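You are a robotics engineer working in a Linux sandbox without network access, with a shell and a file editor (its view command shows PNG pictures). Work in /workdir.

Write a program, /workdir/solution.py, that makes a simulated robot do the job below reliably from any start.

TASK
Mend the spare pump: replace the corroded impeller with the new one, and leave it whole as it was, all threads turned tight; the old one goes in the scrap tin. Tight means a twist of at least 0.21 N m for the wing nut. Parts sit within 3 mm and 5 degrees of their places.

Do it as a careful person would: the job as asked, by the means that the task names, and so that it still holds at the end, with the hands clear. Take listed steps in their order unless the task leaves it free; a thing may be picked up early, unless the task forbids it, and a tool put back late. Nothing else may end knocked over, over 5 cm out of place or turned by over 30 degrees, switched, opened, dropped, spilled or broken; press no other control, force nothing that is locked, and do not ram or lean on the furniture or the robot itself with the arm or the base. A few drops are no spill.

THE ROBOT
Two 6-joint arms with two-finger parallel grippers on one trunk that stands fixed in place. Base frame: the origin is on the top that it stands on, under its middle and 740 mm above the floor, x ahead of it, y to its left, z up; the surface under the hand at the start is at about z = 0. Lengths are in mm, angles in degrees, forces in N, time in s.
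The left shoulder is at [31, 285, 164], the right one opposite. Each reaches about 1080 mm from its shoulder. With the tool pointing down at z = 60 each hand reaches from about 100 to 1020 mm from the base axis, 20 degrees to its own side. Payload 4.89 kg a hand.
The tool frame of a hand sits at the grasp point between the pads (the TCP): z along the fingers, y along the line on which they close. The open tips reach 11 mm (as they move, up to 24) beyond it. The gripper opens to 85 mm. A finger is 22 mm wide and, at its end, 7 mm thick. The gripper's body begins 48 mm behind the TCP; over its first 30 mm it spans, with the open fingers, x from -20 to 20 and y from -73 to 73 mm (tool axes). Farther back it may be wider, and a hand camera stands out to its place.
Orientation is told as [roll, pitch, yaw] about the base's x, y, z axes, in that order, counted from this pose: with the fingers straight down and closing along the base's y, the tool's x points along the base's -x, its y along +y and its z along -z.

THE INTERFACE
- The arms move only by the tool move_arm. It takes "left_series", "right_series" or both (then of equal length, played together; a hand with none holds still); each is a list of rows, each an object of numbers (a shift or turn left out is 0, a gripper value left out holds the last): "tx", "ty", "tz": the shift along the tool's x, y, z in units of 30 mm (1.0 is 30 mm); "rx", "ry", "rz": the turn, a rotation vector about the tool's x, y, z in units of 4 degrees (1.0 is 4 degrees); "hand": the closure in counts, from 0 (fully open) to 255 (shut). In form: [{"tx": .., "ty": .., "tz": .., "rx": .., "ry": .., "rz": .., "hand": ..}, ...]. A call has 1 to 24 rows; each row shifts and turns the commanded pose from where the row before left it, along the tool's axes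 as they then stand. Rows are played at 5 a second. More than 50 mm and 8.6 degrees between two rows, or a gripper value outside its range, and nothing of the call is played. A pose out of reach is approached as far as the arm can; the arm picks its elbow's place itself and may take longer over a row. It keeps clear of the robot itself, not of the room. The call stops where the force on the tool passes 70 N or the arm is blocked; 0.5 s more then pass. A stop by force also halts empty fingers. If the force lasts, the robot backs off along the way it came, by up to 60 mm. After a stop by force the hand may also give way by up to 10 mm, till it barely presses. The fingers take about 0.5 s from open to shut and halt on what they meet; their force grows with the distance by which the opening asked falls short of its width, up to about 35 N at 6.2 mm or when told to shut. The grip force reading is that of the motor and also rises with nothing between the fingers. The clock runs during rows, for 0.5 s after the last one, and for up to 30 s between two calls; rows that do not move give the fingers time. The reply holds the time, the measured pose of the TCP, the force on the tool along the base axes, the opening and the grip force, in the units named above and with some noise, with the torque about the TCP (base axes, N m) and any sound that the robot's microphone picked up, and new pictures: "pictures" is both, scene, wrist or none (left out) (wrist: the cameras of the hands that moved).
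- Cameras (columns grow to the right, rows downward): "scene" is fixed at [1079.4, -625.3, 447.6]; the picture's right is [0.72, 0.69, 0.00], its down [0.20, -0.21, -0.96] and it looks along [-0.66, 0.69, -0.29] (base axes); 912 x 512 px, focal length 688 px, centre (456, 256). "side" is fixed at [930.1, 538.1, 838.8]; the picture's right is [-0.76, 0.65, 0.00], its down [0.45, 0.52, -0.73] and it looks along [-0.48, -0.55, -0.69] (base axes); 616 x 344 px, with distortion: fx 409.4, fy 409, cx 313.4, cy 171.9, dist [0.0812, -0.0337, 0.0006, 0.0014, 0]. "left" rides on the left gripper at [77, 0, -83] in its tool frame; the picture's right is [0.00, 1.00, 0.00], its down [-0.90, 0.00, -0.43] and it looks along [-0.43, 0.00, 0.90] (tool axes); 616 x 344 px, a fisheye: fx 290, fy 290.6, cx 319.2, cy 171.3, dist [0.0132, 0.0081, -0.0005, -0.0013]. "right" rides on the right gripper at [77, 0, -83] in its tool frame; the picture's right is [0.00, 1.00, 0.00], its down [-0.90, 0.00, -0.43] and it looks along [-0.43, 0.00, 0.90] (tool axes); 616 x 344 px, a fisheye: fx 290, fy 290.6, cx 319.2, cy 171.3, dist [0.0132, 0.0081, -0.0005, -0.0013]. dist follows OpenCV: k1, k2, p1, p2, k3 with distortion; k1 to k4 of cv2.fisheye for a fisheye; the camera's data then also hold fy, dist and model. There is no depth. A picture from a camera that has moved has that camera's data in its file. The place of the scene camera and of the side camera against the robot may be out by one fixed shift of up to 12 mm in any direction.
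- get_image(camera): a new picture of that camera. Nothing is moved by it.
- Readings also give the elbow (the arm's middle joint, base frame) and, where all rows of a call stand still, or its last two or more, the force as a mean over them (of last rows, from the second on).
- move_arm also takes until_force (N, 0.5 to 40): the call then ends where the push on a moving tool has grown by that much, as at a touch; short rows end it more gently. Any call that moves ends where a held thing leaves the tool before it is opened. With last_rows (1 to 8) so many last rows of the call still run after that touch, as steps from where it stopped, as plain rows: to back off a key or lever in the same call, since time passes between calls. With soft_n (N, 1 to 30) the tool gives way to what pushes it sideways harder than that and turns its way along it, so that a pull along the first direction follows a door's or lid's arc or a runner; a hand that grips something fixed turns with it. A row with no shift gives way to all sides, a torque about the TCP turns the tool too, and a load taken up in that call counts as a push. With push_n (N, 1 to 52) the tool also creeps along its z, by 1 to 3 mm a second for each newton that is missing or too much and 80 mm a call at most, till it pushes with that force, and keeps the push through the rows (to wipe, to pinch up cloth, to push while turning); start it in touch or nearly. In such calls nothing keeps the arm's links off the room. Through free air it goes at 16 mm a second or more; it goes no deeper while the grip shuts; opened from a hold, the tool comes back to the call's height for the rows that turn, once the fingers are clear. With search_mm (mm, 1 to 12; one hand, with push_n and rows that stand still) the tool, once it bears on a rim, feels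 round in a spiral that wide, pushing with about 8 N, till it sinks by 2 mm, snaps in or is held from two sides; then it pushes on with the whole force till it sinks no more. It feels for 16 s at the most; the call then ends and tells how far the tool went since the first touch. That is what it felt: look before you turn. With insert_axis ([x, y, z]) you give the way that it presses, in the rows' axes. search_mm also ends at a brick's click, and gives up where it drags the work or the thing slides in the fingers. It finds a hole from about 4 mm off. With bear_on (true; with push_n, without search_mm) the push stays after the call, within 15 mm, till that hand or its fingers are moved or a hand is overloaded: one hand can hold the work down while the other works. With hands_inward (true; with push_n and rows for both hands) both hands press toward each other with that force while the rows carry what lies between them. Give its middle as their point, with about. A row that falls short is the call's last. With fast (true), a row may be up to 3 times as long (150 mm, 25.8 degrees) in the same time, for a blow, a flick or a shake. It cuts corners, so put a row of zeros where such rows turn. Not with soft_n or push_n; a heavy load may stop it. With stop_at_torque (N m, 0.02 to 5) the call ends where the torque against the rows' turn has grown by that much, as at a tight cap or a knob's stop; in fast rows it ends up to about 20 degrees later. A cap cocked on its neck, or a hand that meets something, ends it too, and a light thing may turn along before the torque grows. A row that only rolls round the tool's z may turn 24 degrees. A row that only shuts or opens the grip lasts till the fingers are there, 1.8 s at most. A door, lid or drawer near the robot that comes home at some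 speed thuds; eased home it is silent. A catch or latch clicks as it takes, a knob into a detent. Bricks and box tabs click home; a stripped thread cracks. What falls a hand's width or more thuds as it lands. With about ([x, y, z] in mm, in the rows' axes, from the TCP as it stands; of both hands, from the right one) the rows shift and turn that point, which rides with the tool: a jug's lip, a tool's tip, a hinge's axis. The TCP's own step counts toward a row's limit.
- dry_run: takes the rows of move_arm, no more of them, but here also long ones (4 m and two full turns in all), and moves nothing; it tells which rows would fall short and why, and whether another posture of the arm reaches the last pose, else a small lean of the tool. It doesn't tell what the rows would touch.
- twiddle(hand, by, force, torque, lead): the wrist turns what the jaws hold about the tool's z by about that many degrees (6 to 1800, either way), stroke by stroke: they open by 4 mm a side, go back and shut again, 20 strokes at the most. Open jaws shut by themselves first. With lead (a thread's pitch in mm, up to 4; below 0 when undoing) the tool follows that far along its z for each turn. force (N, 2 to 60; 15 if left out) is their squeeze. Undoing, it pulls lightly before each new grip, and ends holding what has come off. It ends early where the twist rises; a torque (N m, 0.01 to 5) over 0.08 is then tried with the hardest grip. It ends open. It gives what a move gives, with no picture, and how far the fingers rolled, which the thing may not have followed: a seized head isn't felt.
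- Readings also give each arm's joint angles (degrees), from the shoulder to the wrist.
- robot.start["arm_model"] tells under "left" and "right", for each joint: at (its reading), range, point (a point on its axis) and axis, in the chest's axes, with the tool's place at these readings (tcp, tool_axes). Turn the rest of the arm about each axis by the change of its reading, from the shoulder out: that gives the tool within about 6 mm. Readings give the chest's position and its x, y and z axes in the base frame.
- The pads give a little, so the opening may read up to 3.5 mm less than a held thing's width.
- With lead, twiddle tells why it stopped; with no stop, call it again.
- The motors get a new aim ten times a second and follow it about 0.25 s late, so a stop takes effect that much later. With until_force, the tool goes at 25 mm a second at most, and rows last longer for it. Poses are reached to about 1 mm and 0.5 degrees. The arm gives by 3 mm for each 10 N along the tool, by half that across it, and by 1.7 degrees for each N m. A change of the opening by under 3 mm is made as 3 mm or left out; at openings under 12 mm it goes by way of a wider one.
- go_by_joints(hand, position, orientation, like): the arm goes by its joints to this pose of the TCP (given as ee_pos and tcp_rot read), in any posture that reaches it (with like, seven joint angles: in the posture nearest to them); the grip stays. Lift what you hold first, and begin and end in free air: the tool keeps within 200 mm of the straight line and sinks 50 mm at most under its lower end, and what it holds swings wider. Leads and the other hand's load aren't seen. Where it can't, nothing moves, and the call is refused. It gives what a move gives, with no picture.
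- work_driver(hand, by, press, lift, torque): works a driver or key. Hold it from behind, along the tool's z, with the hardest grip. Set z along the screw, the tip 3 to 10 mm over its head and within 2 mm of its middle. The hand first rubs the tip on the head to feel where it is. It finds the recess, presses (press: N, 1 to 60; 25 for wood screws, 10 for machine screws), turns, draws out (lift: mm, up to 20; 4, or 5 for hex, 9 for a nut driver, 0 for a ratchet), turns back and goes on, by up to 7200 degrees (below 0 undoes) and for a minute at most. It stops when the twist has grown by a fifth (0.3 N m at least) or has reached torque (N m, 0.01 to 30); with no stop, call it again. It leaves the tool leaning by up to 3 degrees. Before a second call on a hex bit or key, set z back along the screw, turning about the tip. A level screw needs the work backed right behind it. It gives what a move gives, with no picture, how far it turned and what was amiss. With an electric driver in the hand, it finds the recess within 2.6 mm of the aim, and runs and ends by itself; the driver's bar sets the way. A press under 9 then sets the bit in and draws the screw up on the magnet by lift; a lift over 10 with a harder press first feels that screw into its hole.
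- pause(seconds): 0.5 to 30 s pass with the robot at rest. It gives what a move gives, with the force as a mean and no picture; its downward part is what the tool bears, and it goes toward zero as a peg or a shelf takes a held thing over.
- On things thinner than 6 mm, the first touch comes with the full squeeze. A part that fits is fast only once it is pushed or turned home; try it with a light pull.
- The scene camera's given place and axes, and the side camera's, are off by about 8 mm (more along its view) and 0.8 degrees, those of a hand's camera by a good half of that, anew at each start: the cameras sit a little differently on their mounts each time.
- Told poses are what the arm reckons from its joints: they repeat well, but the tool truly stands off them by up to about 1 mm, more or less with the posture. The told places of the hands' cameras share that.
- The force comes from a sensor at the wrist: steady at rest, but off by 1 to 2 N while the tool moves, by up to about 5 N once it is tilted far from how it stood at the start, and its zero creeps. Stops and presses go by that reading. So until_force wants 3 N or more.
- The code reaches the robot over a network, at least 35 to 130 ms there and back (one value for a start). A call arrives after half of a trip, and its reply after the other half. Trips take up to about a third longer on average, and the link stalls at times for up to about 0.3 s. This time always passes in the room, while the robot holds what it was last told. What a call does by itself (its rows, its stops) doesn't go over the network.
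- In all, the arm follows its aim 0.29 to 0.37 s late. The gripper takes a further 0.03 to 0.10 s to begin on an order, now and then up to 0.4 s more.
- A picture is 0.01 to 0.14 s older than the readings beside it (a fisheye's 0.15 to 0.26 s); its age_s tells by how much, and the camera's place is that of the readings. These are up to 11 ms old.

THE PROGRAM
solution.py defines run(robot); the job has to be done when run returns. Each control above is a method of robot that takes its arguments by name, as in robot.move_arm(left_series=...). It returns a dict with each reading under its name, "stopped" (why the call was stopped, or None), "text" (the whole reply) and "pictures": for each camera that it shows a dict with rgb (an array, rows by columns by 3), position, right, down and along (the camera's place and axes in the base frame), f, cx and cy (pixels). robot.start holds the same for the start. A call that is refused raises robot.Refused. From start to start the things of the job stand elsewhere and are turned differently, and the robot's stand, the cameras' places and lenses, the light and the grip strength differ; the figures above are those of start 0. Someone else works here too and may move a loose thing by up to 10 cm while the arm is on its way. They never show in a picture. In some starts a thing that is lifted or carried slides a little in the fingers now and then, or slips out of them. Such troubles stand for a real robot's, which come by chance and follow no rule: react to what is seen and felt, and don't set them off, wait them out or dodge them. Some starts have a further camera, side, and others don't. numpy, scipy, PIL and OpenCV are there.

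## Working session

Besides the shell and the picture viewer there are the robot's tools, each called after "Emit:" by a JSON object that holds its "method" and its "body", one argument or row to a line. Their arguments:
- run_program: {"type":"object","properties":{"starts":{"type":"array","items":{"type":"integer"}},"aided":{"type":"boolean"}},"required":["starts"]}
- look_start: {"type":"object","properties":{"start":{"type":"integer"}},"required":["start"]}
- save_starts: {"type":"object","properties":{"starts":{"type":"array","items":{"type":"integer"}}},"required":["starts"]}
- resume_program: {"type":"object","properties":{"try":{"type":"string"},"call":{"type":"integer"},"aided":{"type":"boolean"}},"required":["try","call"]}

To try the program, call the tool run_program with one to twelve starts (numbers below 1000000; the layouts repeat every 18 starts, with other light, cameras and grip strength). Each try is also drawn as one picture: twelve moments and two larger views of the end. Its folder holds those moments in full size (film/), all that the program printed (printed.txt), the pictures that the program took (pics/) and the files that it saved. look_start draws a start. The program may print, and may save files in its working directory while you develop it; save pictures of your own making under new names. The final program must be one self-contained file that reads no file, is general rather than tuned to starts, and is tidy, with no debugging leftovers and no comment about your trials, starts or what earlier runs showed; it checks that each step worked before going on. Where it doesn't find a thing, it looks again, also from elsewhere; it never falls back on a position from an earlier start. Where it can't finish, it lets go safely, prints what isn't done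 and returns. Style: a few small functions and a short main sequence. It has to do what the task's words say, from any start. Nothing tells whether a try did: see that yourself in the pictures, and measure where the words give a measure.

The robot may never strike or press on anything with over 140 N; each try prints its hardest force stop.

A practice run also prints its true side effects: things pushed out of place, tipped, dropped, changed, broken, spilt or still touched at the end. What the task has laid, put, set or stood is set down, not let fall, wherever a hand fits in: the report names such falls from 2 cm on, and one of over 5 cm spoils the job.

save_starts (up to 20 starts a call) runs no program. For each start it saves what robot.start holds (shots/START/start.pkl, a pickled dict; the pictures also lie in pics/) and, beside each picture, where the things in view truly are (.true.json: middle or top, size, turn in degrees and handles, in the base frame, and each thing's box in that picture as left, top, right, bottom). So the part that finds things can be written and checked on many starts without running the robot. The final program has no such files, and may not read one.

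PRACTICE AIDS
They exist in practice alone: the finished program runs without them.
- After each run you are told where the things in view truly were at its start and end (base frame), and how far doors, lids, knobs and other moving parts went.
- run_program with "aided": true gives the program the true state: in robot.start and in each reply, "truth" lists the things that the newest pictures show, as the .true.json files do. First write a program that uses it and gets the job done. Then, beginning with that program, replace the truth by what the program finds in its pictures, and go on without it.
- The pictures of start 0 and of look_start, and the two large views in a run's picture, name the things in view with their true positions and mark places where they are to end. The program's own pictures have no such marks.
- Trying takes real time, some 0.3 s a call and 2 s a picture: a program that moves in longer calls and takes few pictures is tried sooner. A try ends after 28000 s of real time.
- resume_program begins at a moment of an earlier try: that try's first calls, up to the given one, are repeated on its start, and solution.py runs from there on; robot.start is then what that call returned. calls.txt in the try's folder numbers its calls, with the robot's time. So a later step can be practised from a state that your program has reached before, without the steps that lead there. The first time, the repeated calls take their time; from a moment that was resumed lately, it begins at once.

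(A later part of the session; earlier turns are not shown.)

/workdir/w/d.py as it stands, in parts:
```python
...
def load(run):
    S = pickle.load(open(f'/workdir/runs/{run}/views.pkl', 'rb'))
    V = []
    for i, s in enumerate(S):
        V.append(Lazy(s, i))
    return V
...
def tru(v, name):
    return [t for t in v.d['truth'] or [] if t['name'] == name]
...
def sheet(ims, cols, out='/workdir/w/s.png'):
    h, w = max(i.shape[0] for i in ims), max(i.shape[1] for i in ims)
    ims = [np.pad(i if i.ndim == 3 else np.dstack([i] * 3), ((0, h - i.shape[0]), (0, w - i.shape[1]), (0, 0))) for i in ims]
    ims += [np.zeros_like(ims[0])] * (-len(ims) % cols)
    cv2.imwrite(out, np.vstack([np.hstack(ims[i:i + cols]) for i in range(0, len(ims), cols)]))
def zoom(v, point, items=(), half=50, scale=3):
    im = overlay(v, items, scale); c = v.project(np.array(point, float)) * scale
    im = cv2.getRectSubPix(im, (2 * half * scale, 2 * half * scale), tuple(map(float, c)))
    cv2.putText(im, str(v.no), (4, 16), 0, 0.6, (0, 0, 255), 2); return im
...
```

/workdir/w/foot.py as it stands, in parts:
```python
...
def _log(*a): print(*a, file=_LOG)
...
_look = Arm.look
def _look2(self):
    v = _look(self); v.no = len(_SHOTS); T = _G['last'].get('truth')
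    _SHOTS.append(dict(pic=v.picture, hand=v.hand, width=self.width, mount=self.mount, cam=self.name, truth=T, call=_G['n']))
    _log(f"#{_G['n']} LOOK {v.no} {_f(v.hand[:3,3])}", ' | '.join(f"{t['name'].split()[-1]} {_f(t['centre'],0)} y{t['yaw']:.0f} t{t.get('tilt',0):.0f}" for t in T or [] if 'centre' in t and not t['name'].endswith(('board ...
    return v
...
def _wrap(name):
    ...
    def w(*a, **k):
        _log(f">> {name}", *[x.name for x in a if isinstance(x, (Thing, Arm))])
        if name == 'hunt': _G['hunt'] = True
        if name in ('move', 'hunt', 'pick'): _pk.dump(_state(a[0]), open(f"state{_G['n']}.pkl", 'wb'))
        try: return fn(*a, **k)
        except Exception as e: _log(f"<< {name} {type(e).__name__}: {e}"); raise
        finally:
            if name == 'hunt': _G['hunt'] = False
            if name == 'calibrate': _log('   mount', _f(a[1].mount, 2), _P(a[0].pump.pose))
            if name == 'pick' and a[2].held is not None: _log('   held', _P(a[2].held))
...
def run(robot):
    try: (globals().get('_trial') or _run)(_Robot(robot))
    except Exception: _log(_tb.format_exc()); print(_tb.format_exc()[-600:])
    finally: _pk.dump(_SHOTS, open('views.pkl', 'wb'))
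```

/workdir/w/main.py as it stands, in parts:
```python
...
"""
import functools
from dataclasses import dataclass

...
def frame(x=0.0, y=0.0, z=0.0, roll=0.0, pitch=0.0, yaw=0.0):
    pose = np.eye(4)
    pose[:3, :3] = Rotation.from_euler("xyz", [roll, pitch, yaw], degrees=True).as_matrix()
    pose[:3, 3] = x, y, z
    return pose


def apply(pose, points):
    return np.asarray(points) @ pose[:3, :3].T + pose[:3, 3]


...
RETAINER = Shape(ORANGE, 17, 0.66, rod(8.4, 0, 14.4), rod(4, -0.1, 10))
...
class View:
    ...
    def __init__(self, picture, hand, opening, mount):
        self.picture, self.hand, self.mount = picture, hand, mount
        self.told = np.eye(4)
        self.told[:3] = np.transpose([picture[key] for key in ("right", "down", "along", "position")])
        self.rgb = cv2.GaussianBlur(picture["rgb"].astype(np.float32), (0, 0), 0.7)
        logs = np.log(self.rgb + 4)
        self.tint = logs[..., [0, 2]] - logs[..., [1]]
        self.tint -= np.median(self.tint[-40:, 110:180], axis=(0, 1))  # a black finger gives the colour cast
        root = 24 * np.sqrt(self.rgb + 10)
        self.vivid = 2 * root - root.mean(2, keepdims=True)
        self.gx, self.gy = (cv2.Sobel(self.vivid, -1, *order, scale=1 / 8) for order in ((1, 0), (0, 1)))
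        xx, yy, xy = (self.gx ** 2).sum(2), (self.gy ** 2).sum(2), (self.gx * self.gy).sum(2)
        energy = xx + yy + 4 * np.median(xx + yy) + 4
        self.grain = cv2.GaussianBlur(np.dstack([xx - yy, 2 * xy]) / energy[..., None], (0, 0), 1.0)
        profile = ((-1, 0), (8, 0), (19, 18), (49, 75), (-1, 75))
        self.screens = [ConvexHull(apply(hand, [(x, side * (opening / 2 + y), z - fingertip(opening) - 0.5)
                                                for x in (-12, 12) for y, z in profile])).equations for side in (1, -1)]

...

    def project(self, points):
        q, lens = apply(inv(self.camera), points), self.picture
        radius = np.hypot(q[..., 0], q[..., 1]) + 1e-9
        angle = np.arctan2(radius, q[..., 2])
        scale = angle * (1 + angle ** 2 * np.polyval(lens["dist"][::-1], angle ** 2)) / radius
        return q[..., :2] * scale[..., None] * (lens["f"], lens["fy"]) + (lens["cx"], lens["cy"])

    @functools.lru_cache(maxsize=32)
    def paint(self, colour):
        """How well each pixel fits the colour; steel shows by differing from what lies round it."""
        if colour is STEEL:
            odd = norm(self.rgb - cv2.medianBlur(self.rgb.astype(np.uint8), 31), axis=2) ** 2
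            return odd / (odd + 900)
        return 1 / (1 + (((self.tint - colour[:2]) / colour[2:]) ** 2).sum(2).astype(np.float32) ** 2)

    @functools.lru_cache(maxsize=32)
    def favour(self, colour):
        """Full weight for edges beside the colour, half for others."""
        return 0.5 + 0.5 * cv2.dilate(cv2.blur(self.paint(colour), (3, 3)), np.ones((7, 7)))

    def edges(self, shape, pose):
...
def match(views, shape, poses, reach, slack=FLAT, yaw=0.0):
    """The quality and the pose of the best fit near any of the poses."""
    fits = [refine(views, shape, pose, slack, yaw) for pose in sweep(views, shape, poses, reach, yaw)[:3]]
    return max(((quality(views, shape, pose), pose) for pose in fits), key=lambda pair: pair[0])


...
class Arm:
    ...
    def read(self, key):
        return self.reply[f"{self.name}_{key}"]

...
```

```bash
cd /workdir && for s in 103 104 105 108 109 110; do echo == $s; grep -E "^<<|hunt|STOP" runs/017_start$s/log.txt | grep -v "at a touch\|twist\|torque" | cut -c1-170 | head -30; done
```

```text
== 103
#82 213s l 13 p 471.3 160.5 36.3 r 0.2 -0.1 76.0 F 0.7 0.1 0.3 T -0.01 w 16.6 STOP stopped in row 12 (left hand): the force on the tool changed by as muc
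#125 336s l 13 p 469.6 219.8 36.9 r 0.0 -0.1 76.5 F 0.3 0.9 -0.2 T 0.02 w 16.6 STOP stopped in row 12 (left hand): the force on the tool changed by as muc
#145 433s l 13 p 484.1 326.1 45.7 r 0.0 0.1 -12.9 F -0.1 0.8 -2.5 T 0.0 w 38.1 STOP stopped in row 12 (left hand): the force on the tool changed by as muc
#165 468s l 13 p 552.9 248.6 34.5 r -0.1 -0.2 -37.5 F 0.3 0.8 0.2 T 0.01 w 16.6 STOP stopped in row 13 (left hand): the force on the tool changed by as muc
#189 509s r 13 p 612.8 -324.6 35.2 r 0.0 -0.1 -4.1 F -0.7 0.4 0.8 T 0.0 w 23.3 STOP stopped in row 12 (right hand): the force on the tool changed by as mu
#210 550s l 17 p 527.8 -82.4 143.8 r -0.3 0.0 -37.5 F 0.2 0.4 0.0 T 0.03 w 22.6 STOP stopped in row 17 (left hand): the force on the tool changed by as muc
#230 584s l 8 p 528.4 -83.3 159.5 r 0.4 -0.2 -38.8 F 0.1 0.5 0.7 T 0.01 w 16.3 STOP stopped in row 8 (left hand): the force on the tool changed by as much
#258 633s l 13 p 528.1 -82.0 157.7 r 0.1 0.1 -12.9 F 0.0 0.3 -2.5 T -0.01 w 38.1 STOP stopped in row 13 (left hand): the force on the tool changed by as muc
#279 673s l 7 p 540.7 -24.1 160.4 r 0.0 -0.2 57.2 F 0.4 -0.1 0.1 T 0.0 w 16.6 STOP stopped in row 5 (left hand): the force on the tool changed by as much
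#330 804s l 7 p 513.9 -140.5 160.1 r -0.4 0.1 47.0 F -1.0 0.3 -0.1 T 0.0 w 16.6 STOP stopped in row 6 (left hand): the force on the tool changed by as much
#335 817s l 7 p 514.2 -140.3 163.9 r -0.1 0.4 46.9 F -3.4 0.8 -5.2 T -0.03 w 15.5 STOP stopped in row 4 (left hand): the force on the tool changed by as much
== 104
#82 194s l 13 p 408.1 175.1 37.0 r 0.1 -0.3 133.3 F 0.3 -0.1 1.1 T 0.01 w 16.8 STOP stopped in row 12 (left hand): the force on the tool changed by as muc
#124 305s l 13 p 404.3 235.1 37.1 r 0.0 0.2 136.7 F 0.2 0.4 1.6 T -0.01 w 15.6 STOP stopped in row 12 (left hand): the force on the tool changed by as muc
#145 346s l 13 p 423.5 336.6 45.4 r 0.1 0.0 52.2 F -0.3 0.0 -1.9 T 0.01 w 38.0 STOP stopped in row 12 (left hand): the force on the tool changed by as muc
#165 443s l 13 p 467.8 179.7 34.9 r -0.1 0.4 -22.5 F -0.2 0.4 0.4 T 0.02 w 16.8 STOP stopped in row 12 (left hand): the force on the tool changed by as muc
#189 483s r 13 p 488.0 -239.8 35.7 r 0.0 0.1 6.5 F 0.7 -0.5 1.1 T 0.03 w 22.4 STOP stopped in row 12 (right hand): the force on the tool changed by as mu
#210 522s l 17 p 548.6 -7.2 143.4 r 0.3 -0.1 -32.0 F -0.2 0.2 0.5 T 0.03 w 23.2 STOP stopped in row 17 (left hand): the force on the tool changed by as muc
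#230 552s l 8 p 548.7 -6.9 159.9 r -0.2 0.0 -28.5 F -0.7 -0.4 0.9 T 0.01 w 16.8 STOP stopped in row 8 (left hand): the force on the tool changed by as much
#258 598s l 13 p 548.5 -6.9 157.9 r -0.3 0.0 51.9 F 0.1 -0.2 -1.6 T -0.01 w 38.0 STOP stopped in row 13 (left hand): the force on the tool changed by as muc
#278 634s l 7 p 500.7 29.3 160.8 r -0.1 0.0 62.3 F -0.1 0.0 0.8 T 0.01 w 16.8 STOP stopped in row 5 (left hand): the force on the tool changed by as much
#328 758s l 7 p 595.0 -44.9 161.0 r 0.0 -0.3 57.2 F -0.4 -0.1 1.1 T 0.05 w 16.8 STOP stopped in row 6 (left hand): the force on the tool changed by as much
== 105
#82 207s l 13 p 387.5 204.0 36.9 r 0.0 -0.1 127.6 F 0.2 0.4 0.6 T 0.0 w 16.8 STOP stopped in row 12 (left hand): the force on the tool changed by as muc
#126 358s l 13 p 446.9 193.4 37.2 r 0.0 -0.1 127.3 F 0.7 0.5 1.4 T 0.03 w 16.8 STOP stopped in row 12 (left hand): the force on the tool changed by as muc
#147 396s l 13 p 428.1 298.4 45.0 r -0.1 0.0 37.9 F 0.2 0.7 -1.7 T 0.02 w 38.1 STOP stopped in row 12 (left hand): the force on the tool changed by as muc
#167 428s l 13 p 504.9 184.0 34.1 r -0.1 -0.1 -33.4 F 0.8 0.5 1.6 T 0.04 w 16.8 STOP stopped in row 12 (left hand): the force on the tool changed by as muc
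#191 468s r 13 p 497.8 -289.3 35.8 r 0.1 0.0 -0.6 F 0.3 -0.8 0.5 T 0.0 w 23.5 STOP stopped in row 12 (right hand): the force on the tool changed by as mu
>> hunt left new impeller
#224 565s l 17 p 586.8 -39.6 143.8 r 0.2 0.0 -32.7 F 0.7 0.5 1.4 T 0.04 w 23.5 STOP stopped in row 17 (left hand): the force on the tool changed by as muc
#244 594s l 8 p 586.7 -39.9 159.3 r 0.0 0.0 -29.9 F 0.3 0.2 2.3 T 0.04 w 16.8 STOP stopped in row 8 (left hand): the force on the tool changed by as much
#272 638s l 13 p 587.1 -39.4 158.2 r 0.0 0.0 37.5 F 0.4 0.3 -1.2 T 0.03 w 38.1 STOP stopped in row 13 (left hand): the force on the tool changed by as muc
#292 670s l 7 p 549.3 7.5 160.0 r 0.1 -0.3 62.7 F 0.4 0.4 1.0 T 0.05 w 15.7 STOP stopped in row 6 (left hand): the force on the tool changed by as much
#343 799s l 7 p 622.8 -87.4 161.0 r 0.0 0.2 58.0 F -0.4 0.7 1.6 T 0.02 w 16.8 STOP stopped in row 6 (left hand): the force on the tool changed by as much
== 108
#82 208s l 13 p 344.8 252.1 36.6 r 0.1 0.1 48.2 F -0.2 -0.1 1.2 T 0.03 w 16.8 STOP stopped in row 12 (left hand): the force on the tool changed by as muc
#125 326s l 13 p 404.6 253.5 36.8 r 0.2 -0.1 49.7 F 0.1 0.0 0.5 T 0.02 w 16.8 STOP stopped in row 12 (left hand): the force on the tool changed by as muc
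#145 390s l 13 p 508.4 275.6 45.0 r 0.1 0.1 -40.2 F -0.4 -0.1 -1.6 T 0.01 w 37.8 STOP stopped in row 12 (left hand): the force on the tool changed by as muc
#165 422s l 13 p 343.3 311.4 34.1 r -0.2 0.0 -28.9 F 0.1 0.2 0.7 T 0.01 w 16.4 STOP stopped in row 13 (left hand): the force on the tool changed by as muc
#189 461s r 13 p 437.4 -241.2 35.9 r -0.1 0.1 7.4 F -0.6 0.8 0.4 T 0.05 w 21.8 STOP stopped in row 13 (right hand): the force on the tool changed by as mu
#210 499s l 17 p 492.9 7.0 143.4 r 0.4 -0.2 -29.1 F -0.2 0.1 0.6 T 0.02 w 22.2 STOP stopped in row 17 (left hand): the force on the tool changed by as muc
#230 532s l 8 p 492.4 7.7 159.1 r 0.7 0.1 -30.3 F 0.4 -0.6 1.4 T 0.01 w 16.8 STOP stopped in row 8 (left hand): the force on the tool changed by as much
#257 577s l 13 p 491.7 7.6 157.7 r -0.1 0.0 -40.3 F 0.1 -0.1 -1.7 T 0.01 w 37.8 STOP stopped in row 13 (left hand): the force on the tool changed by as muc
>> hunt left wing nut
#290 670s l 7 p 530.9 53.6 160.1 r -0.4 0.0 64.5 F 0.2 -0.4 0.9 T 0.0 w 16.8 STOP stopped in row 6 (left hand): the force on the tool changed by as much
#339 790s l 7 p 454.0 -37.0 160.2 r 0.0 0.1 55.0 F -0.2 -0.4 0.9 T 0.01 w 16.8 STOP stopped in row 6 (left hand): the force on the tool changed by as much
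== 109
#82 209s l 13 p 383.4 232.0 36.5 r 0.0 -0.3 122.3 F 0.1 0.0 1.7 T 0.02 w 16.8 STOP stopped in row 12 (left hand): the force on the tool changed by as muc
#126 363s l 13 p 444.1 231.8 37.3 r 0.1 0.0 122.1 F 0.1 0.0 1.5 T 0.02 w 16.8 STOP stopped in row 12 (left hand): the force on the tool changed by as muc
#147 402s l 13 p 406.8 330.5 44.8 r 0.0 0.1 33.1 F -0.7 0.5 -1.2 T 0.02 w 38.0 STOP stopped in row 12 (left hand): the force on the tool changed by as muc
#167 435s l 13 p 488.7 266.6 34.7 r -0.2 0.1 -30.0 F -0.1 -0.4 2.0 T 0.02 w 16.8 STOP stopped in row 12 (left hand): the force on the tool changed by as muc
#191 477s r 13 p 498.5 -213.0 35.6 r -0.1 0.0 9.1 F -0.9 0.8 1.0 T 0.04 w 23.2 STOP stopped in row 12 (right hand): the force on the tool changed by as mu
#212 517s l 17 p 412.5 15.0 143.9 r 0.0 0.2 -37.4 F 0.4 -0.2 1.0 T 0.03 w 24.0 STOP stopped in row 17 (left hand): the force on the tool changed by as muc
#232 550s l 8 p 412.5 14.5 164.9 r -0.1 0.1 -35.2 F -0.5 -0.9 0.1 T 0.02 w 16.5 STOP stopped in row 6 (left hand): the force on the tool changed by as much
#235 555s l 8 p 413.4 14.8 165.1 r -0.1 0.1 -35.2 F -0.1 0.4 1.0 T 0.02 w 16.5 STOP stopped in row 6 (left hand): the force on the tool changed by as much
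#238 560s l 8 p 412.5 15.4 158.7 r -0.1 0.0 -35.2 F 0.5 0.1 1.5 T 0.01 w 16.5 STOP stopped in row 8 (left hand): the force on the tool changed by as much
#265 606s l 13 p 412.0 15.2 158.6 r 0.1 0.1 33.1 F 0.4 -0.3 -1.6 T 0.02 w 38.0 STOP stopped in row 13 (left hand): the force on the tool changed by as muc
#285 645s l 7 p 379.4 65.4 159.9 r 0.1 0.2 57.6 F 0.0 -0.3 1.4 T 0.02 w 16.8 STOP stopped in row 6 (left hand): the force on the tool changed by as much
>> hunt left wing nut
#348 827s l 7 p 444.6 -34.9 159.4 r -0.2 0.0 52.6 F 0.1 -0.8 -2.1 T 0.0 w 15.5 STOP stopped in row 6 (left hand): the force on the tool changed by as much
== 110
#82 203s l 13 p 416.4 261.8 37.1 r 0.0 0.2 117.1 F 0.6 -0.9 1.5 T 0.0 w 16.7 STOP stopped in row 12 (left hand): the force on the tool changed by as muc
#125 352s l 13 p 476.7 260.3 37.3 r 0.4 0.0 117.2 F 0.4 -0.5 0.9 T 0.0 w 16.7 STOP stopped in row 12 (left hand): the force on the tool changed by as muc
#145 388s l 13 p 438.4 361.3 45.1 r 0.0 0.1 27.4 F 0.7 0.0 -2.7 T 0.02 w 38.0 STOP stopped in row 12 (left hand): the force on the tool changed by as muc
#165 418s l 13 p 536.4 259.7 33.9 r -0.1 0.2 -24.2 F 0.5 -0.1 0.9 T 0.01 w 16.7 STOP stopped in row 12 (left hand): the force on the tool changed by as muc
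#189 460s r 13 p 543.6 -164.1 36.1 r 0.1 0.1 14.2 F 0.7 -0.3 1.5 T 0.0 w 23.6 STOP stopped in row 12 (right hand): the force on the tool changed by as mu
#210 502s l 17 p 546.3 64.5 143.6 r 0.3 -0.1 -25.0 F 0.4 -1.0 1.6 T -0.01 w 22.3 STOP stopped in row 17 (left hand): the force on the tool changed by as muc
#230 533s l 8 p 547.4 64.4 158.8 r 0.2 -0.2 -25.3 F -0.3 -0.9 1.7 T 0.0 w 16.7 STOP stopped in row 8 (left hand): the force on the tool changed by as much
#257 574s l 13 p 546.7 65.0 158.6 r 0.0 -0.2 27.4 F -0.1 -0.6 -1.7 T -0.01 w 38.0 STOP stopped in row 13 (left hand): the force on the tool changed by as muc
#277 607s l 7 p 518.4 118.1 160.2 r -0.4 -0.1 72.5 F 0.6 -0.8 1.1 T 0.01 w 16.7 STOP stopped in row 6 (left hand): the force on the tool changed by as much
#326 733s l 7 p 573.9 12.4 160.6 r -0.2 -0.1 62.6 F 0.2 -0.6 1.4 T 0.01 w 16.7 STOP stopped in row 6 (left hand): the force on the tool changed by as much
```

```bash
cd /workdir/w && python - <<'EOF'
s=open('main.py').read()
def rep(a,b,n=1):
    global s
    assert s.count(a)==n,(a,s.count(a))
    s=s.replace(a,b)
rep("import functools\n","")
rep("    @functools.lru_cache(maxsize=32)\n","",2)
rep('''        return 0.5 + 0.5 * cv2.dilate(cv2.blur(self.paint(colour), (3, 3)), np.ones((7, 7)))
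''','''        if colour not in self.weights:
            self.weights[colour] = 0.5 + 0.5 * cv2.dilate(cv2.blur(self.paint(colour), (3, 3)), np.ones((7, 7)))
        return self.weights[colour]
''')
rep("self.picture, self.hand, self.mount = picture, hand, mount","self.picture, self.mount, self.weights = picture, mount, {}")
rep("self.vivid = 2 * root","vivid = 2 * root"); rep("cv2.Sobel(self.vivid","cv2.Sobel(vivid")
open('main.py','w').write(s)
f=open('foot.py').read()
f=f.replace("v = _look(self); v.no","v = _look(self); v.hand = self.pose; v.no")
f=f.replace("    finally: _pk.dump(_SHOTS","    finally:\n        import resource; _log('maxrss', resource.getrusage(0).ru_maxrss // 1024, 'cpu', _tm.process_time())\n        _pk.dump(_SHOTS")
open('foot.py','w').write(f)
EOF
cat > st.py <<'EOF'
import sys,re,glob,collections,numpy as np
Q=collections.defaultdict(list)
for fn in [f for p in sys.argv[1:] for f in sorted(glob.glob(f'/workdir/runs/{p}/log.txt'))]:
    ctx=''; hunt=False; k=0
    for l in open(fn):
        if l.startswith('>>'): ctx=l.split()[1]; k=0
        m=re.match(r'\s+match (\w+) \[([\d, ]+)\] q ([\d.]+)',l)
        if m:
            n=len(m[2].split(','))
            Q[(m[1],ctx,'1' if n==1 else 'n')].append((float(m[3]),fn.split('/')[3].split('start')[1]+':'+m[2].split(',')[0]))
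for k,v in sorted(Q.items()):
    v.sort(); a=np.array([x[0] for x in v])
    print(f'{k[0]:13}{k[1]:10}{k[2]} n={len(a):3} med {np.median(a):.2f} max {a.max():.2f} low',' '.join(f'{x:.2f}({w})' for x,w in v[:4]))
EOF
python st.py '017_*'; cd ..; for s in 105 108 109; do grep -B8 -A16 ">> hunt" runs/017_start$s/log.txt | grep -v "^#.* [lr] [0-9]* p" | cut -c1-220; echo; done
```

```text
BOARD        calibrate n n= 12 med 1.15 max 1.32 low 0.95(100:0) 1.02(107:0) 1.12(102:0) 1.12(109:0)
COVER        confirm   1 n=  6 med 0.97 max 1.00 low 0.95(110:45) 0.96(104:45) 0.96(109:45) 0.98(105:49)
COVER        has_slid  1 n=  6 med 1.04 max 1.10 low 1.00(110:44) 1.03(104:44) 1.03(109:44) 1.06(108:44)
COVER        lower     1 n=  6 med 1.16 max 1.19 low 1.05(108:24) 1.13(104:24) 1.15(109:24) 1.17(103:24)
COVER        move      1 n= 12 med 1.06 max 1.18 low 1.03(109:22) 1.03(110:22) 1.05(103:22) 1.05(104:42)
COVER        pick      1 n= 12 med 1.04 max 1.18 low 0.94(110:23) 0.96(109:23) 0.98(105:23) 1.00(103:23)
NEW_IMPELLER calibrate n n= 12 med 1.17 max 1.30 low 0.92(100:0) 0.99(107:0) 1.11(108:0) 1.11(110:0)
NEW_IMPELLER confirm   1 n=  6 med 0.89 max 0.96 low 0.82(110:37) 0.86(104:37) 0.87(103:37) 0.90(105:41)
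NEW_IMPELLER has_slid  1 n=  6 med 0.90 max 0.98 low 0.88(103:36) 0.88(108:36) 0.89(104:36) 0.90(109:36)
NEW_IMPELLER hunt      n n=  3 med 0.29 max 1.24 low 0.26(105:35) 0.29(105:35) 1.24(105:35)
NEW_IMPELLER move      1 n=  6 med 1.23 max 1.28 low 0.27(105:34) 1.20(110:34) 1.22(103:34) 1.23(109:34)
NEW_IMPELLER pick      1 n=  6 med 1.18 max 1.22 low 1.04(104:35) 1.08(108:35) 1.17(103:35) 1.19(109:35)
NUT          confirm   1 n= 12 med 1.04 max 1.13 low 0.83(110:53) 0.93(104:53) 0.98(105:57) 1.00(108:57)
NUT          has_slid  1 n= 12 med 0.98 max 1.09 low 0.80(110:48) 0.83(108:56) 0.84(105:52) 0.89(108:52)
NUT          hunt      n n= 16 med 0.51 max 1.21 low 0.35(109:51) 0.36(108:47) 0.39(109:51) 0.44(108:47)
NUT          lower     1 n= 18 med 1.08 max 1.22 low 0.95(104:20) 0.96(110:20) 0.99(110:16) 1.01(109:16)
NUT          move      1 n= 33 med 1.11 max 1.18 low 0.22(109:50) 0.23(108:46) 0.96(112:14) 0.98(103:14)
NUT          pick      1 n= 12 med 1.16 max 1.33 low 1.06(103:51) 1.09(108:51) 1.14(109:55) 1.15(108:55)
NUT          unscrew   1 n= 21 med 1.17 max 1.28 low 0.95(112:15) 0.97(110:19) 0.98(110:15) 1.07(104:19)
OLD_IMPELLER lower     1 n=  6 med 1.15 max 1.17 low 1.08(104:33) 1.12(105:33) 1.14(110:33) 1.15(108:33)
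OLD_IMPELLER move      1 n=  6 med 1.06 max 1.15 low 1.04(109:30) 1.05(104:30) 1.05(110:30) 1.07(105:30)
OLD_IMPELLER pick      1 n=  6 med 0.88 max 0.90 low 0.84(104:31) 0.85(105:31) 0.86(110:31) 0.89(108:31)
PUMP_COVERED has_slid  1 n= 12 med 1.11 max 1.27 low 0.84(108:56) 1.01(110:52) 1.05(109:56) 1.06(105:56)
PUMP_COVERED hunt      n n=  2 med 0.94 max 0.96 low 0.92(109:51) 0.96(108:47)
PUMP_COVERED lower     1 n= 17 med 1.21 max 1.27 low 1.12(100:17) 1.12(109:17) 1.12(110:17) 1.17(105:17)
PUMP_OPEN    has_slid  1 n= 18 med 1.11 max 1.17 low 1.03(110:44) 1.05(104:36) 1.06(109:36) 1.07(104:40)
PUMP_OPEN    hunt      n n=  1 med 0.82 max 0.82 low 0.82(105:35)
PUMP_OPEN    lower     1 n= 12 med 1.14 max 1.22 low 1.09(104:29) 1.10(109:25) 1.12(108:29) 1.13(104:25)
PUMP_WHOLE             1 n= 12 med 1.00 max 1.12 low 0.90(110:0) 0.94(104:0) 0.95(112:0) 0.97(106:0)
PUMP_WHOLE   calibrate 1 n=132 med 1.10 max 1.27 low 0.82(108:2) 0.90(106:7) 0.90(110:2) 0.91(101:7)
RETAINER     confirm   1 n=  6 med 0.93 max 0.94 low 0.86(110:41) 0.91(103:41) 0.93(104:41) 0.93(105:45)
RETAINER     has_slid  1 n=  6 med 0.61 max 0.76 low 0.41(104:40) 0.56(110:40) 0.58(109:40) 0.64(103:40)
RETAINER     lower     1 n=  6 med 1.02 max 1.05 low 0.97(104:28) 0.98(108:28) 1.02(110:28) 1.03(105:28)
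RETAINER     move      1 n= 12 med 1.06 max 1.09 low 0.96(110:26) 0.99(104:26) 0.99(109:26) 1.02(108:26)
RETAINER     pick      1 n= 12 med 1.02 max 1.05 low 0.99(104:39) 1.00(103:39) 1.00(108:39) 1.00(109:39)
TIN          calibrate n n= 12 med 1.14 max 1.21 low 0.94(105:1) 1.02(104:1) 1.05(103:1) 1.07(100:1)
TIN          scrap     1 n=  6 med 1.28 max 1.38 low 1.18(108:32) 1.20(103:32) 1.24(109:32) 1.32(104:32)
#195 LOOK 33 497.1 -289.3 68.2 impeller 497 -290 14 y99 t0 | tin 500 -289 16 y71 t0
   match OLD_IMPELLER [33] q 1.12 [497.7 -288.9 4.0 y127.9 t0.0] 0.4s
>> move left new impeller
#199 LOOK 34 562.4 277.2 82.8 impeller 589 309 19 y-8 t0 | retainer 504 185 17 y127 t0
   match NEW_IMPELLER [34] q 0.27 [562.2 288.9 9.0 y121.3 t0.0] 0.3s
>> hunt left new impeller
#202 LOOK 35 577.4 247.8 204.4 motor 586 -39 71 y128 t0 | impeller 589 309 19 y-8 t0 | cover 427 298 25 y128 t0 | retainer 504 185 17 y127 t0 | nut 387 204 20 y-53 t0 | nut 446 194 20 y-53 t0
#205 LOOK 36 520.8 248.9 204.5 motor 586 -39 71 y128 t0 | impeller 589 309 19 y-8 t0 | cover 427 298 25 y128 t0 | retainer 504 185 17 y127 t0 | nut 387 204 20 y-53 t0 | nut 446 194 20 y-53 t0
#208 LOOK 37 522.0 305.1 205.2 motor 586 -39 71 y128 t0 | impeller 589 309 19 y-8 t0 | cover 427 298 25 y128 t0 | retainer 504 185 17 y127 t0 | nut 387 204 20 y-53 t0 | nut 446 194 20 y-53 t0
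#211 LOOK 38 578.2 304.7 205.3 motor 586 -39 71 y128 t0 | impeller 589 309 19 y-8 t0 | cover 427 298 25 y128 t0 | retainer 504 185 17 y127 t0 | nut 387 204 20 y-53 t0 | nut 446 194 20 y-53 t0
   match PUMP_OPEN [35, 36, 37, 38] q 0.82 [586.2 -40.7 0.0 y126.8 t0.0] 1.5s
   match NEW_IMPELLER [35, 36, 37, 38] q 1.24 [590.2 308.4 9.1 y-27.9 t0.1] 3.0s
   match NEW_IMPELLER [35, 36, 37, 38] q 0.29 [543.1 329.3 91.9 y-155.7 t49.5] 1.2s
   match NEW_IMPELLER [35, 36, 37, 38] q 0.26 [601.4 280.3 103.4 y-110.5 t51.7] 1.7s
>> pick left new impeller
#214 LOOK 39 590.3 308.6 72.9 impeller 589 309 19 y-8 t0
   match NEW_IMPELLER [39] q 1.22 [590.4 308.5 9.1 y-25.8 t0.1] 0.1s

#261 LOOK 45 491.7 7.2 189.7 motor 492 8 71 y50 t0 | impeller 492 8 122 y37 t0 | cover 492 7 138 y50 t0
   match COVER [45] q 1.00 [492.2 7.1 122.0 y49.6 t0.0] 0.6s
>> move left wing nut
#264 LOOK 46 359.3 250.7 86.0 nut 373 322 20 y-124 t0 | nut 405 254 20 y-135 t0
   match NUT [46] q 0.23 [320.8 239.4 9.0 y56.9 t0.0] 1.3s
>> hunt left wing nut
#267 LOOK 47 370.0 220.7 205.2 motor 492 8 71 y50 t0 | impeller 492 8 122 y37 t0 | cover 492 7 138 y50 t0 | nut 373 322 20 y-124 t0 | nut 405 254 20 y-135 t0
#270 LOOK 48 313.5 227.2 204.8 motor 492 8 71 y50 t0 | impeller 492 8 122 y37 t0 | cover 492 7 138 y50 t0 | nut 373 322 20 y-124 t0 | nut 405 254 20 y-135 t0 | mould -60 280 34 y-102 t0
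#273 LOOK 49 319.7 283.1 205.5 motor 492 8 71 y50 t0 | impeller 492 8 122 y37 t0 | cover 492 7 138 y50 t0 | nut 373 322 20 y-124 t0 | nut 405 254 20 y-135 t0 | mould -60 280 34 y-102 t0
#276 LOOK 50 376.2 276.5 205.6 motor 492 8 71 y50 t0 | impeller 492 8 122 y37 t0 | cover 492 7 138 y50 t0 | nut 373 322 20 y-124 t0 | nut 405 254 20 y-135 t0
   match PUMP_COVERED [47, 48, 49, 50] q 0.96 [492.6 6.4 0.0 y49.4 t0.0] 2.3s
   match NUT [47, 48, 49, 50] q 1.21 [373.6 321.9 9.0 y56.0 t1.8] 1.7s
   match NUT [47, 48, 49, 50] q 0.44 [403.5 362.2 14.9 y-75.4 t132.1] 1.2s
   match NUT [47, 48, 49, 50] q 0.49 [374.6 362.9 14.0 y-109.5 t137.3] 0.9s
   match NUT [47, 48, 49, 50] q 0.70 [266.0 125.1 166.9 y0.5 t120.5] 0.5s
   match NUT [47, 48, 49, 50] q 0.46 [315.3 222.0 -10.0 y152.6 t35.7] 0.9s
   match NUT [47, 48, 49, 50] q 0.49 [463.8 134.3 155.9 y-137.8 t110.2] 0.7s
   match NUT [47, 48, 49, 50] q 0.36 [384.9 321.2 68.3 y167.3 t138.3] 0.8s

#320 LOOK 49 379.5 65.8 185.9 motor 412 15 71 y123 t0 | impeller 412 15 122 y-33 t0 | cover 412 15 138 y123 t0 | nut 380 66 139 y14 t0
   match NUT [49] q 1.13 [379.5 66.1 128.0 y14.5 t0.0] 0.2s
>> move left wing nut
#323 LOOK 50 456.7 230.5 85.7 nut 501 275 20 y-56 t0
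   match NUT [50] q 0.22 [432.2 209.7 9.0 y-179.5 t0.0] 0.7s
>> hunt left wing nut
#326 LOOK 51 468.0 199.9 205.4 motor 412 15 71 y123 t0 | impeller 412 15 122 y-33 t0 | cover 412 15 138 y123 t0 | nut 380 66 139 y14 t0 | nut 501 275 20 y-56 t0
#329 LOOK 52 411.5 208.0 204.6 motor 412 15 71 y123 t0 | impeller 412 15 122 y-33 t0 | cover 412 15 138 y123 t0 | nut 380 66 139 y14 t0 | nut 501 275 20 y-56 t0
#332 LOOK 53 418.9 263.5 205.1 motor 412 15 71 y123 t0 | impeller 412 15 122 y-33 t0 | cover 412 15 138 y123 t0 | nut 380 66 139 y14 t0 | nut 501 275 20 y-56 t0
#335 LOOK 54 475.7 255.6 205.1 motor 412 15 71 y123 t0 | impeller 412 15 122 y-33 t0 | cover 412 15 138 y123 t0 | nut 380 66 139 y14 t0 | nut 501 275 20 y-56 t0
   match PUMP_COVERED [51, 52, 53, 54] q 0.92 [412.5 14.2 0.0 y123.0 t0.0] 2.4s
   match NUT [51, 52, 53, 54] q 1.11 [500.8 275.7 6.8 y123.9 t2.0] 1.2s
   match NUT [51, 52, 53, 54] q 0.46 [439.9 343.4 8.2 y-81.4 t135.2] 1.1s
   match NUT [51, 52, 53, 54] q 0.39 [419.0 342.9 11.2 y-11.5 t147.6] 1.3s
   match NUT [51, 52, 53, 54] q 0.75 [350.2 88.6 155.1 y-132.4 t112.7] 0.8s
   match NUT [51, 52, 53, 54] q 0.55 [329.1 105.7 68.7 y-97.4 t44.6] 1.0s
   match NUT [51, 52, 53, 54] q 0.54 [329.3 130.0 141.0 y8.1 t72.3] 1.0s
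   match NUT [51, 52, 53, 54] q 0.53 [349.7 125.1 177.2 y-147.0 t174.8] 1.9s
```

```bash
cd /workdir && awk '/>> screw_on/{n++} n==2' runs/017_start103/log.txt | cut -c1-150 | sed 's/STOP stopped in row/STOP/; s/(left hand): the//' ; awk '/>> screw_on/{n++} n==2' runs/017_start109/log.txt | cut -c1-150 | sed 's/STOP stopped in row/STOP/; s/(left hand): the//' | head -14; grep -il "slip\|left the" runs/01[345]*/printed.txt runs/01[345]*/calls.txt
```

```text
>> screw_on left wing nut
#326 798s l 15 p 515.7 -141.5 192.6 r -0.4 0.2 47.5 F 0.3 0.6 -0.1 T 0.0 w 16.6 
#328 LOOK 52 515.8 -141.2 192.6 motor 526 -82 71 y77 t0 | impeller 527 -82 122 y76 t0 | cover 527 -82 138 y77 t0 | nut 516 -141 178 y-132 t0
>> has_slid left wing nut
   match NUT [52] q 1.09 [517.4 -141.0 165.9 y49.0 t0.3] 0.2s
   match PUMP_COVERED [52] q 1.07 [527.8 -82.1 0.0 y77.3 t0.0] 0.2s
#329 802s l 1 p 514.3 -140.9 169.3 r -0.4 0.2 47.0 F -0.1 0.2 -0.3 T 0.02 w 16.6 
#330 804s l 7 p 513.9 -140.5 160.1 r -0.4 0.1 47.0 F -1.0 0.3 -0.1 T 0.0 w 16.6 STOP 6  force on the tool changed by as
#331 807s l 9 p 514.2 -140.6 159.5 r 0.0 -0.1 -132.8 F -2.6 2.9 1.9 T 0.02 w 16.6 
#332 808s l 1 p 514.2 -140.6 159.5 r 0.0 -0.1 -132.9 F -1.8 2.3 -2.6 T 0.04 w 16.6 
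#333 809s l 1 p 514.0 -140.7 161.1 r 0.1 -0.1 -132.9 F -2.1 2.5 -18.4 T 0.04 w 16.6 
#334 815s l 23 p 514.3 -140.4 163.9 r 0.0 0.3 46.8 F -3.5 1.0 -15.0 T -0.05 w 15.5 
#335 817s l 7 p 514.2 -140.3 163.9 r -0.1 0.4 46.9 F -3.4 0.8 -5.2 T -0.03 w 15.5 STOP 4  force on the tool changed by 
#336 820s l 9 p 514.0 -140.6 163.4 r 0.0 -0.2 -132.5 F -8.0 2.0 -4.6 T 0.02 w 15.5 
#337 821s l 1 p 514.0 -140.6 163.4 r 0.0 -0.1 -132.6 F -7.0 1.1 -8.7 T 0.0 w 15.5 
#338 826s l 11 p 513.9 -140.7 154.6 r 0.0 -0.2 47.4 F -1.4 1.9 0.3 T -0.03 w 15.5 
#339 829s l 8 p 514.3 -140.4 154.1 r 0.0 -0.1 -132.5 F -2.1 3.4 -0.6 T 0.02 w 15.5 
#340 833s l 11 p 514.2 -140.6 154.7 r 0.0 -0.1 47.2 F -2.1 3.2 -0.2 T -0.03 w 15.5 
#341 836s l 8 p 514.1 -140.6 154.1 r 0.2 -0.2 -132.6 F 0.1 0.2 -0.6 T 0.05 w 15.5 
#342 840s l 11 p 514.1 -140.7 155.0 r -0.1 0.0 47.2 F -2.1 2.4 0.5 T -0.01 w 15.5 
#343 843s l 8 p 514.3 -140.5 154.5 r 0.1 -0.1 -132.9 F -0.5 0.8 -0.2 T 0.01 w 15.5 
#344 847s l 11 p 514.1 -140.7 154.5 r -0.1 0.1 47.4 F -2.1 2.4 0.3 T 0.0 w 15.5 
#345 850s l 8 p 514.3 -140.6 154.1 r 0.0 -0.1 -132.9 F -2.1 3.1 -0.3 T 0.03 w 15.5 
#346 854s l 11 p 514.2 -140.8 154.2 r 0.0 -0.1 47.3 F -2.0 2.1 -0.8 T -0.02 w 15.5 
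#347 857s l 8 p 514.2 -140.4 153.7 r 0.0 -0.2 -132.7 F -2.3 3.3 -0.4 T 0.03 w 15.5 
#348 861s l 11 p 514.1 -140.7 155.1 r -0.3 0.0 47.5 F -0.8 0.6 0.6 T 0.01 w 15.5 
#349 864s l 8 p 514.3 -140.6 154.6 r 0.0 -0.1 -132.8 F 0.3 0.1 -0.6 T 0.01 w 15.5 
#350 868s l 11 p 514.2 -140.7 154.7 r -0.2 0.0 47.2 F -0.7 0.7 -0.2 T -0.01 w 15.5 
#351 871s l 8 p 514.3 -140.8 154.1 r 0.1 -0.1 -132.7 F 0.0 0.1 -0.2 T 0.03 w 15.5 
#352 875s l 11 p 514.2 -140.8 154.5 r -0.3 0.0 47.3 F 0.1 0.9 -0.4 T 0.03 w 15.5 
#353 878s l 8 p 514.3 -140.8 154.0 r 0.0 -0.1 -132.7 F 0.0 0.1 -2.6 T -0.03 w 15.5 
#354 882s l 11 p 514.1 -141.0 155.8 r -0.2 0.1 47.2 F -2.7 1.4 -0.8 T 0.02 w 15.5 
#355 886s l 8 p 514.2 -140.9 155.3 r 0.1 -0.1 -132.8 F -0.2 0.6 2.0 T -0.03 w 15.5 
#356 890s l 11 p 514.0 -140.9 154.7 r -0.2 0.1 47.3 F 0.0 0.7 0.3 T 0.02 w 15.5 
#357 892s l 8 p 514.1 -140.9 154.2 r 0.2 -0.1 -132.8 F 0.0 -0.7 -0.6 T 0.04 w 15.5 
#358 897s l 11 p 514.0 -140.9 155.1 r -0.2 -0.2 47.3 F -0.6 0.0 0.3 T 0.01 w 15.5 
#359 900s l 8 p 513.9 -141.0 154.7 r 0.2 -0.1 -132.1 F -0.6 0.2 -0.1 T -0.05 w 15.9 STOP 8  torque grew by the amount a
#360 901s l 1 p 513.9 -141.0 154.7 r 0.1 -0.1 -136.3 F 0.0 -0.4 0.4 T 0.25 w 15.9 
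#361 902s l 1 p 514.0 -141.0 154.6 r 0.1 -0.2 -141.2 F 0.7 -0.7 -0.2 T 0.29 w 15.9 
#362 903s l 1 p 514.0 -140.9 154.6 r 0.1 -0.2 -146.4 F -0.1 -0.3 0.6 T 0.3 w 16.3 
#363 905s l 1 p 514.0 -140.9 154.6 r 0.1 -0.2 -151.5 F -0.1 0.3 -0.6 T 0.25 w 16.6 
#364 906s l 1 p 514.0 -141.0 154.6 r 0.1 -0.2 -156.7 F -0.1 -0.3 0.3 T 0.19 w 16.6 
#365 907s l 1 p 514.0 -141.0 154.6 r 0.0 -0.1 -161.6 F 0.0 0.1 0.1 T 0.13 w 16.6 
#366 908s l 1 p 514.0 -141.0 154.5 r 0.0 -0.1 -166.5 F -0.1 0.6 -0.1 T 0.1 w 16.6 
#367 910s l 1 p 514.0 -141.0 154.5 r 0.0 -0.1 -171.8 F 0.3 0.5 -0.6 T 0.02 w 16.6 
#368 911s l 1 p 513.9 -140.9 154.5 r 0.2 0.0 -177.0 F -0.3 0.4 -0.5 T -0.05 w 16.3 
#369 912s l 1 p 513.9 -140.9 154.5 r 0.1 0.0 178.4 F 0.1 0.4 -0.2 T 0.04 w 15.9 
#370 914s l 1 p 513.9 -140.9 154.5 r 0.1 0.0 173.7 F 0.2 -0.1 -0.3 T 0.27 w 15.9 
#371 915s l 1 p 514.0 -141.0 154.5 r 0.1 0.0 169.0 F 0.2 -0.4 -0.4 T 0.41 w 15.9 
#372 916s l 1 p 514.0 -141.0 154.5 r 0.1 0.0 164.2 F 0.2 0.3 -0.1 T 0.47 w 15.9 
>> confirm left wing nut
#373 918s l 1 p 514.0 -141.0 154.4 r 0.1 0.0 162.9 F -0.6 0.3 0.0 T -0.01 w 45.9 
#374 919s l 1 p 514.0 -140.9 186.9 r 0.1 0.0 162.9 F 0.2 0.1 -0.8 T -0.02 w 45.9 
#376 LOOK 53 514.0 -140.9 186.9 motor 527 -82 71 y77 t0 | impeller 527 -82 122 y76 t0 | cover 528 -82 138 y77 t0 | nut 514 -141 139 y-169 t0
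   match NUT [53] q 1.08 [514.8 -141.0 128.0 y-169.4 t0.0] 0.2s
#377 922s r 2 p 339.1 -284.7 579.9 r 0.0 0.1 0.7 F -1.1 0.7 -0.3 T -0.03 w 43.7 
#378 928s l 24 p 331.8 154.4 544.2 r -0.2 -0.1 -46.8 F -0.1 -0.1 -0.3 T -0.03 w 45.9 
#379 930s l 4 p 293.2 216.2 579.1 r -0.1 0.1 -15.0 F -0.6 -0.1 -0.8 T -0.01 w 45.9 
>> screw_on left wing nut
#344 821s l 19 p 444.3 -35.5 192.2 r -0.5 0.0 52.6 F 0.0 -0.1 0.5 T 0.03 w 17.2 
#346 LOOK 56 444.4 -35.4 192.1 motor 412 15 71 y123 t0 | impeller 412 15 122 y-33 t0 | cover 412 15 138 y123 t0 | nut 444 -36 179 y51 t1
>> has_slid left wing nut
   match NUT [56] q 1.02 [445.2 -35.1 165.5 y-128.2 t0.3] 0.3s
   match PUMP_COVERED [56] q 1.05 [412.0 15.3 0.0 y122.9 t0.0] 0.2s
#347 825s l 1 p 443.6 -34.8 168.6 r -0.1 0.1 52.7 F 0.2 -0.2 -0.1 T 0.03 w 17.2 
#348 827s l 7 p 444.6 -34.9 159.4 r -0.2 0.0 52.6 F 0.1 -0.8 -2.1 T 0.0 w 15.5 STOP 6  force on the tool changed by as 
#349 830s l 9 p 444.4 -35.2 158.9 r 0.0 -0.4 -127.3 F 1.4 -1.2 -0.5 T 0.04 w 15.5 
#350 831s l 1 p 444.3 -35.2 159.0 r 0.1 -0.4 -127.2 F 4.9 -4.7 -7.7 T -0.01 w 15.5 
#351 836s l 11 p 444.4 -35.1 155.0 r -0.3 0.2 52.6 F 1.9 -1.7 1.1 T 0.04 w 15.5 
#352 839s l 8 p 444.7 -34.9 154.5 r 0.0 -0.2 -127.2 F 2.9 -4.1 -2.6 T 0.03 w 15.5 
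#353 844s l 11 p 444.6 -34.8 156.6 r -0.1 0.1 52.9 F 2.3 -2.9 0.7 T 0.02 w 15.5 
#354 846s l 8 p 444.2 -35.1 156.1 r 0.2 -0.3 -127.2 F 2.6 -2.7 0.6 T 0.03 w 15.5 
runs/015_start2/printed.txt
```

```bash
cd /workdir/w && cat > t1.py <<'EOF'
from d import *
ims=[]
for s,i in ((104,40),(110,40),(109,40),(103,40),(108,40),(105,44)):
    V=load(f'017_start{s}'); v=V[i]; t=tru(v,'shaft retainer'); print(t, f(v.d['hand'][:3,3]))
    p=v.d['hand']@frame(z=-25.5)
    ims.append(zoom(v,apply(p,[0,0,7]),[],half=42,scale=4))
    ims.append(zoom(v,apply(p,[0,0,7]),[(RETAINER,p)],half=42,scale=4))
sheet(ims,4)
EOF
python t1.py
```

```text
[{'name': 'shaft retainer', 'centre': [549.0, -7.0, 173.0], 'size': [17.0, 17.0, 15.0], 'yaw': 130.0, 'tilt': 0, 'foot_top_z': [166.0, 181.0]}] 549.3 -7.2 192.2
[{'name': 'shaft retainer', 'centre': [547.0, 65.0, 173.0], 'size': [17.0, 17.0, 15.0], 'yaw': 95.0, 'tilt': 1, 'foot_top_z': [165.0, 181.0]}] 548.3 64.1 190.7
[{'name': 'shaft retainer', 'centre': [413.0, 15.0, 173.0], 'size': [17.0, 17.0, 15.0], 'yaw': 86.0, 'tilt': 0, 'foot_top_z': [166.0, 181.0]}] 412.7 14.5 190.6
[{'name': 'shaft retainer', 'centre': [527.0, -82.0, 172.0], 'size': [17.0, 17.0, 15.0], 'yaw': 39.0, 'tilt': 0, 'foot_top_z': [165.0, 180.0]}] 528.1 -83.2 190.6
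[{'name': 'shaft retainer', 'centre': [493.0, 7.0, 171.0], 'size': [17.0, 17.0, 15.0], 'yaw': 16.0, 'tilt': 1, 'foot_top_z': [164.0, 179.0]}] 493.1 6.8 189.3
[{'name': 'shaft retainer', 'centre': [587.0, -39.0, 172.0], 'size': [17.0, 17.0, 15.0], 'yaw': 106.0, 'tilt': 0, 'foot_top_z': [165.0, 180.0]}] 587.2 -40.1 190.3
```

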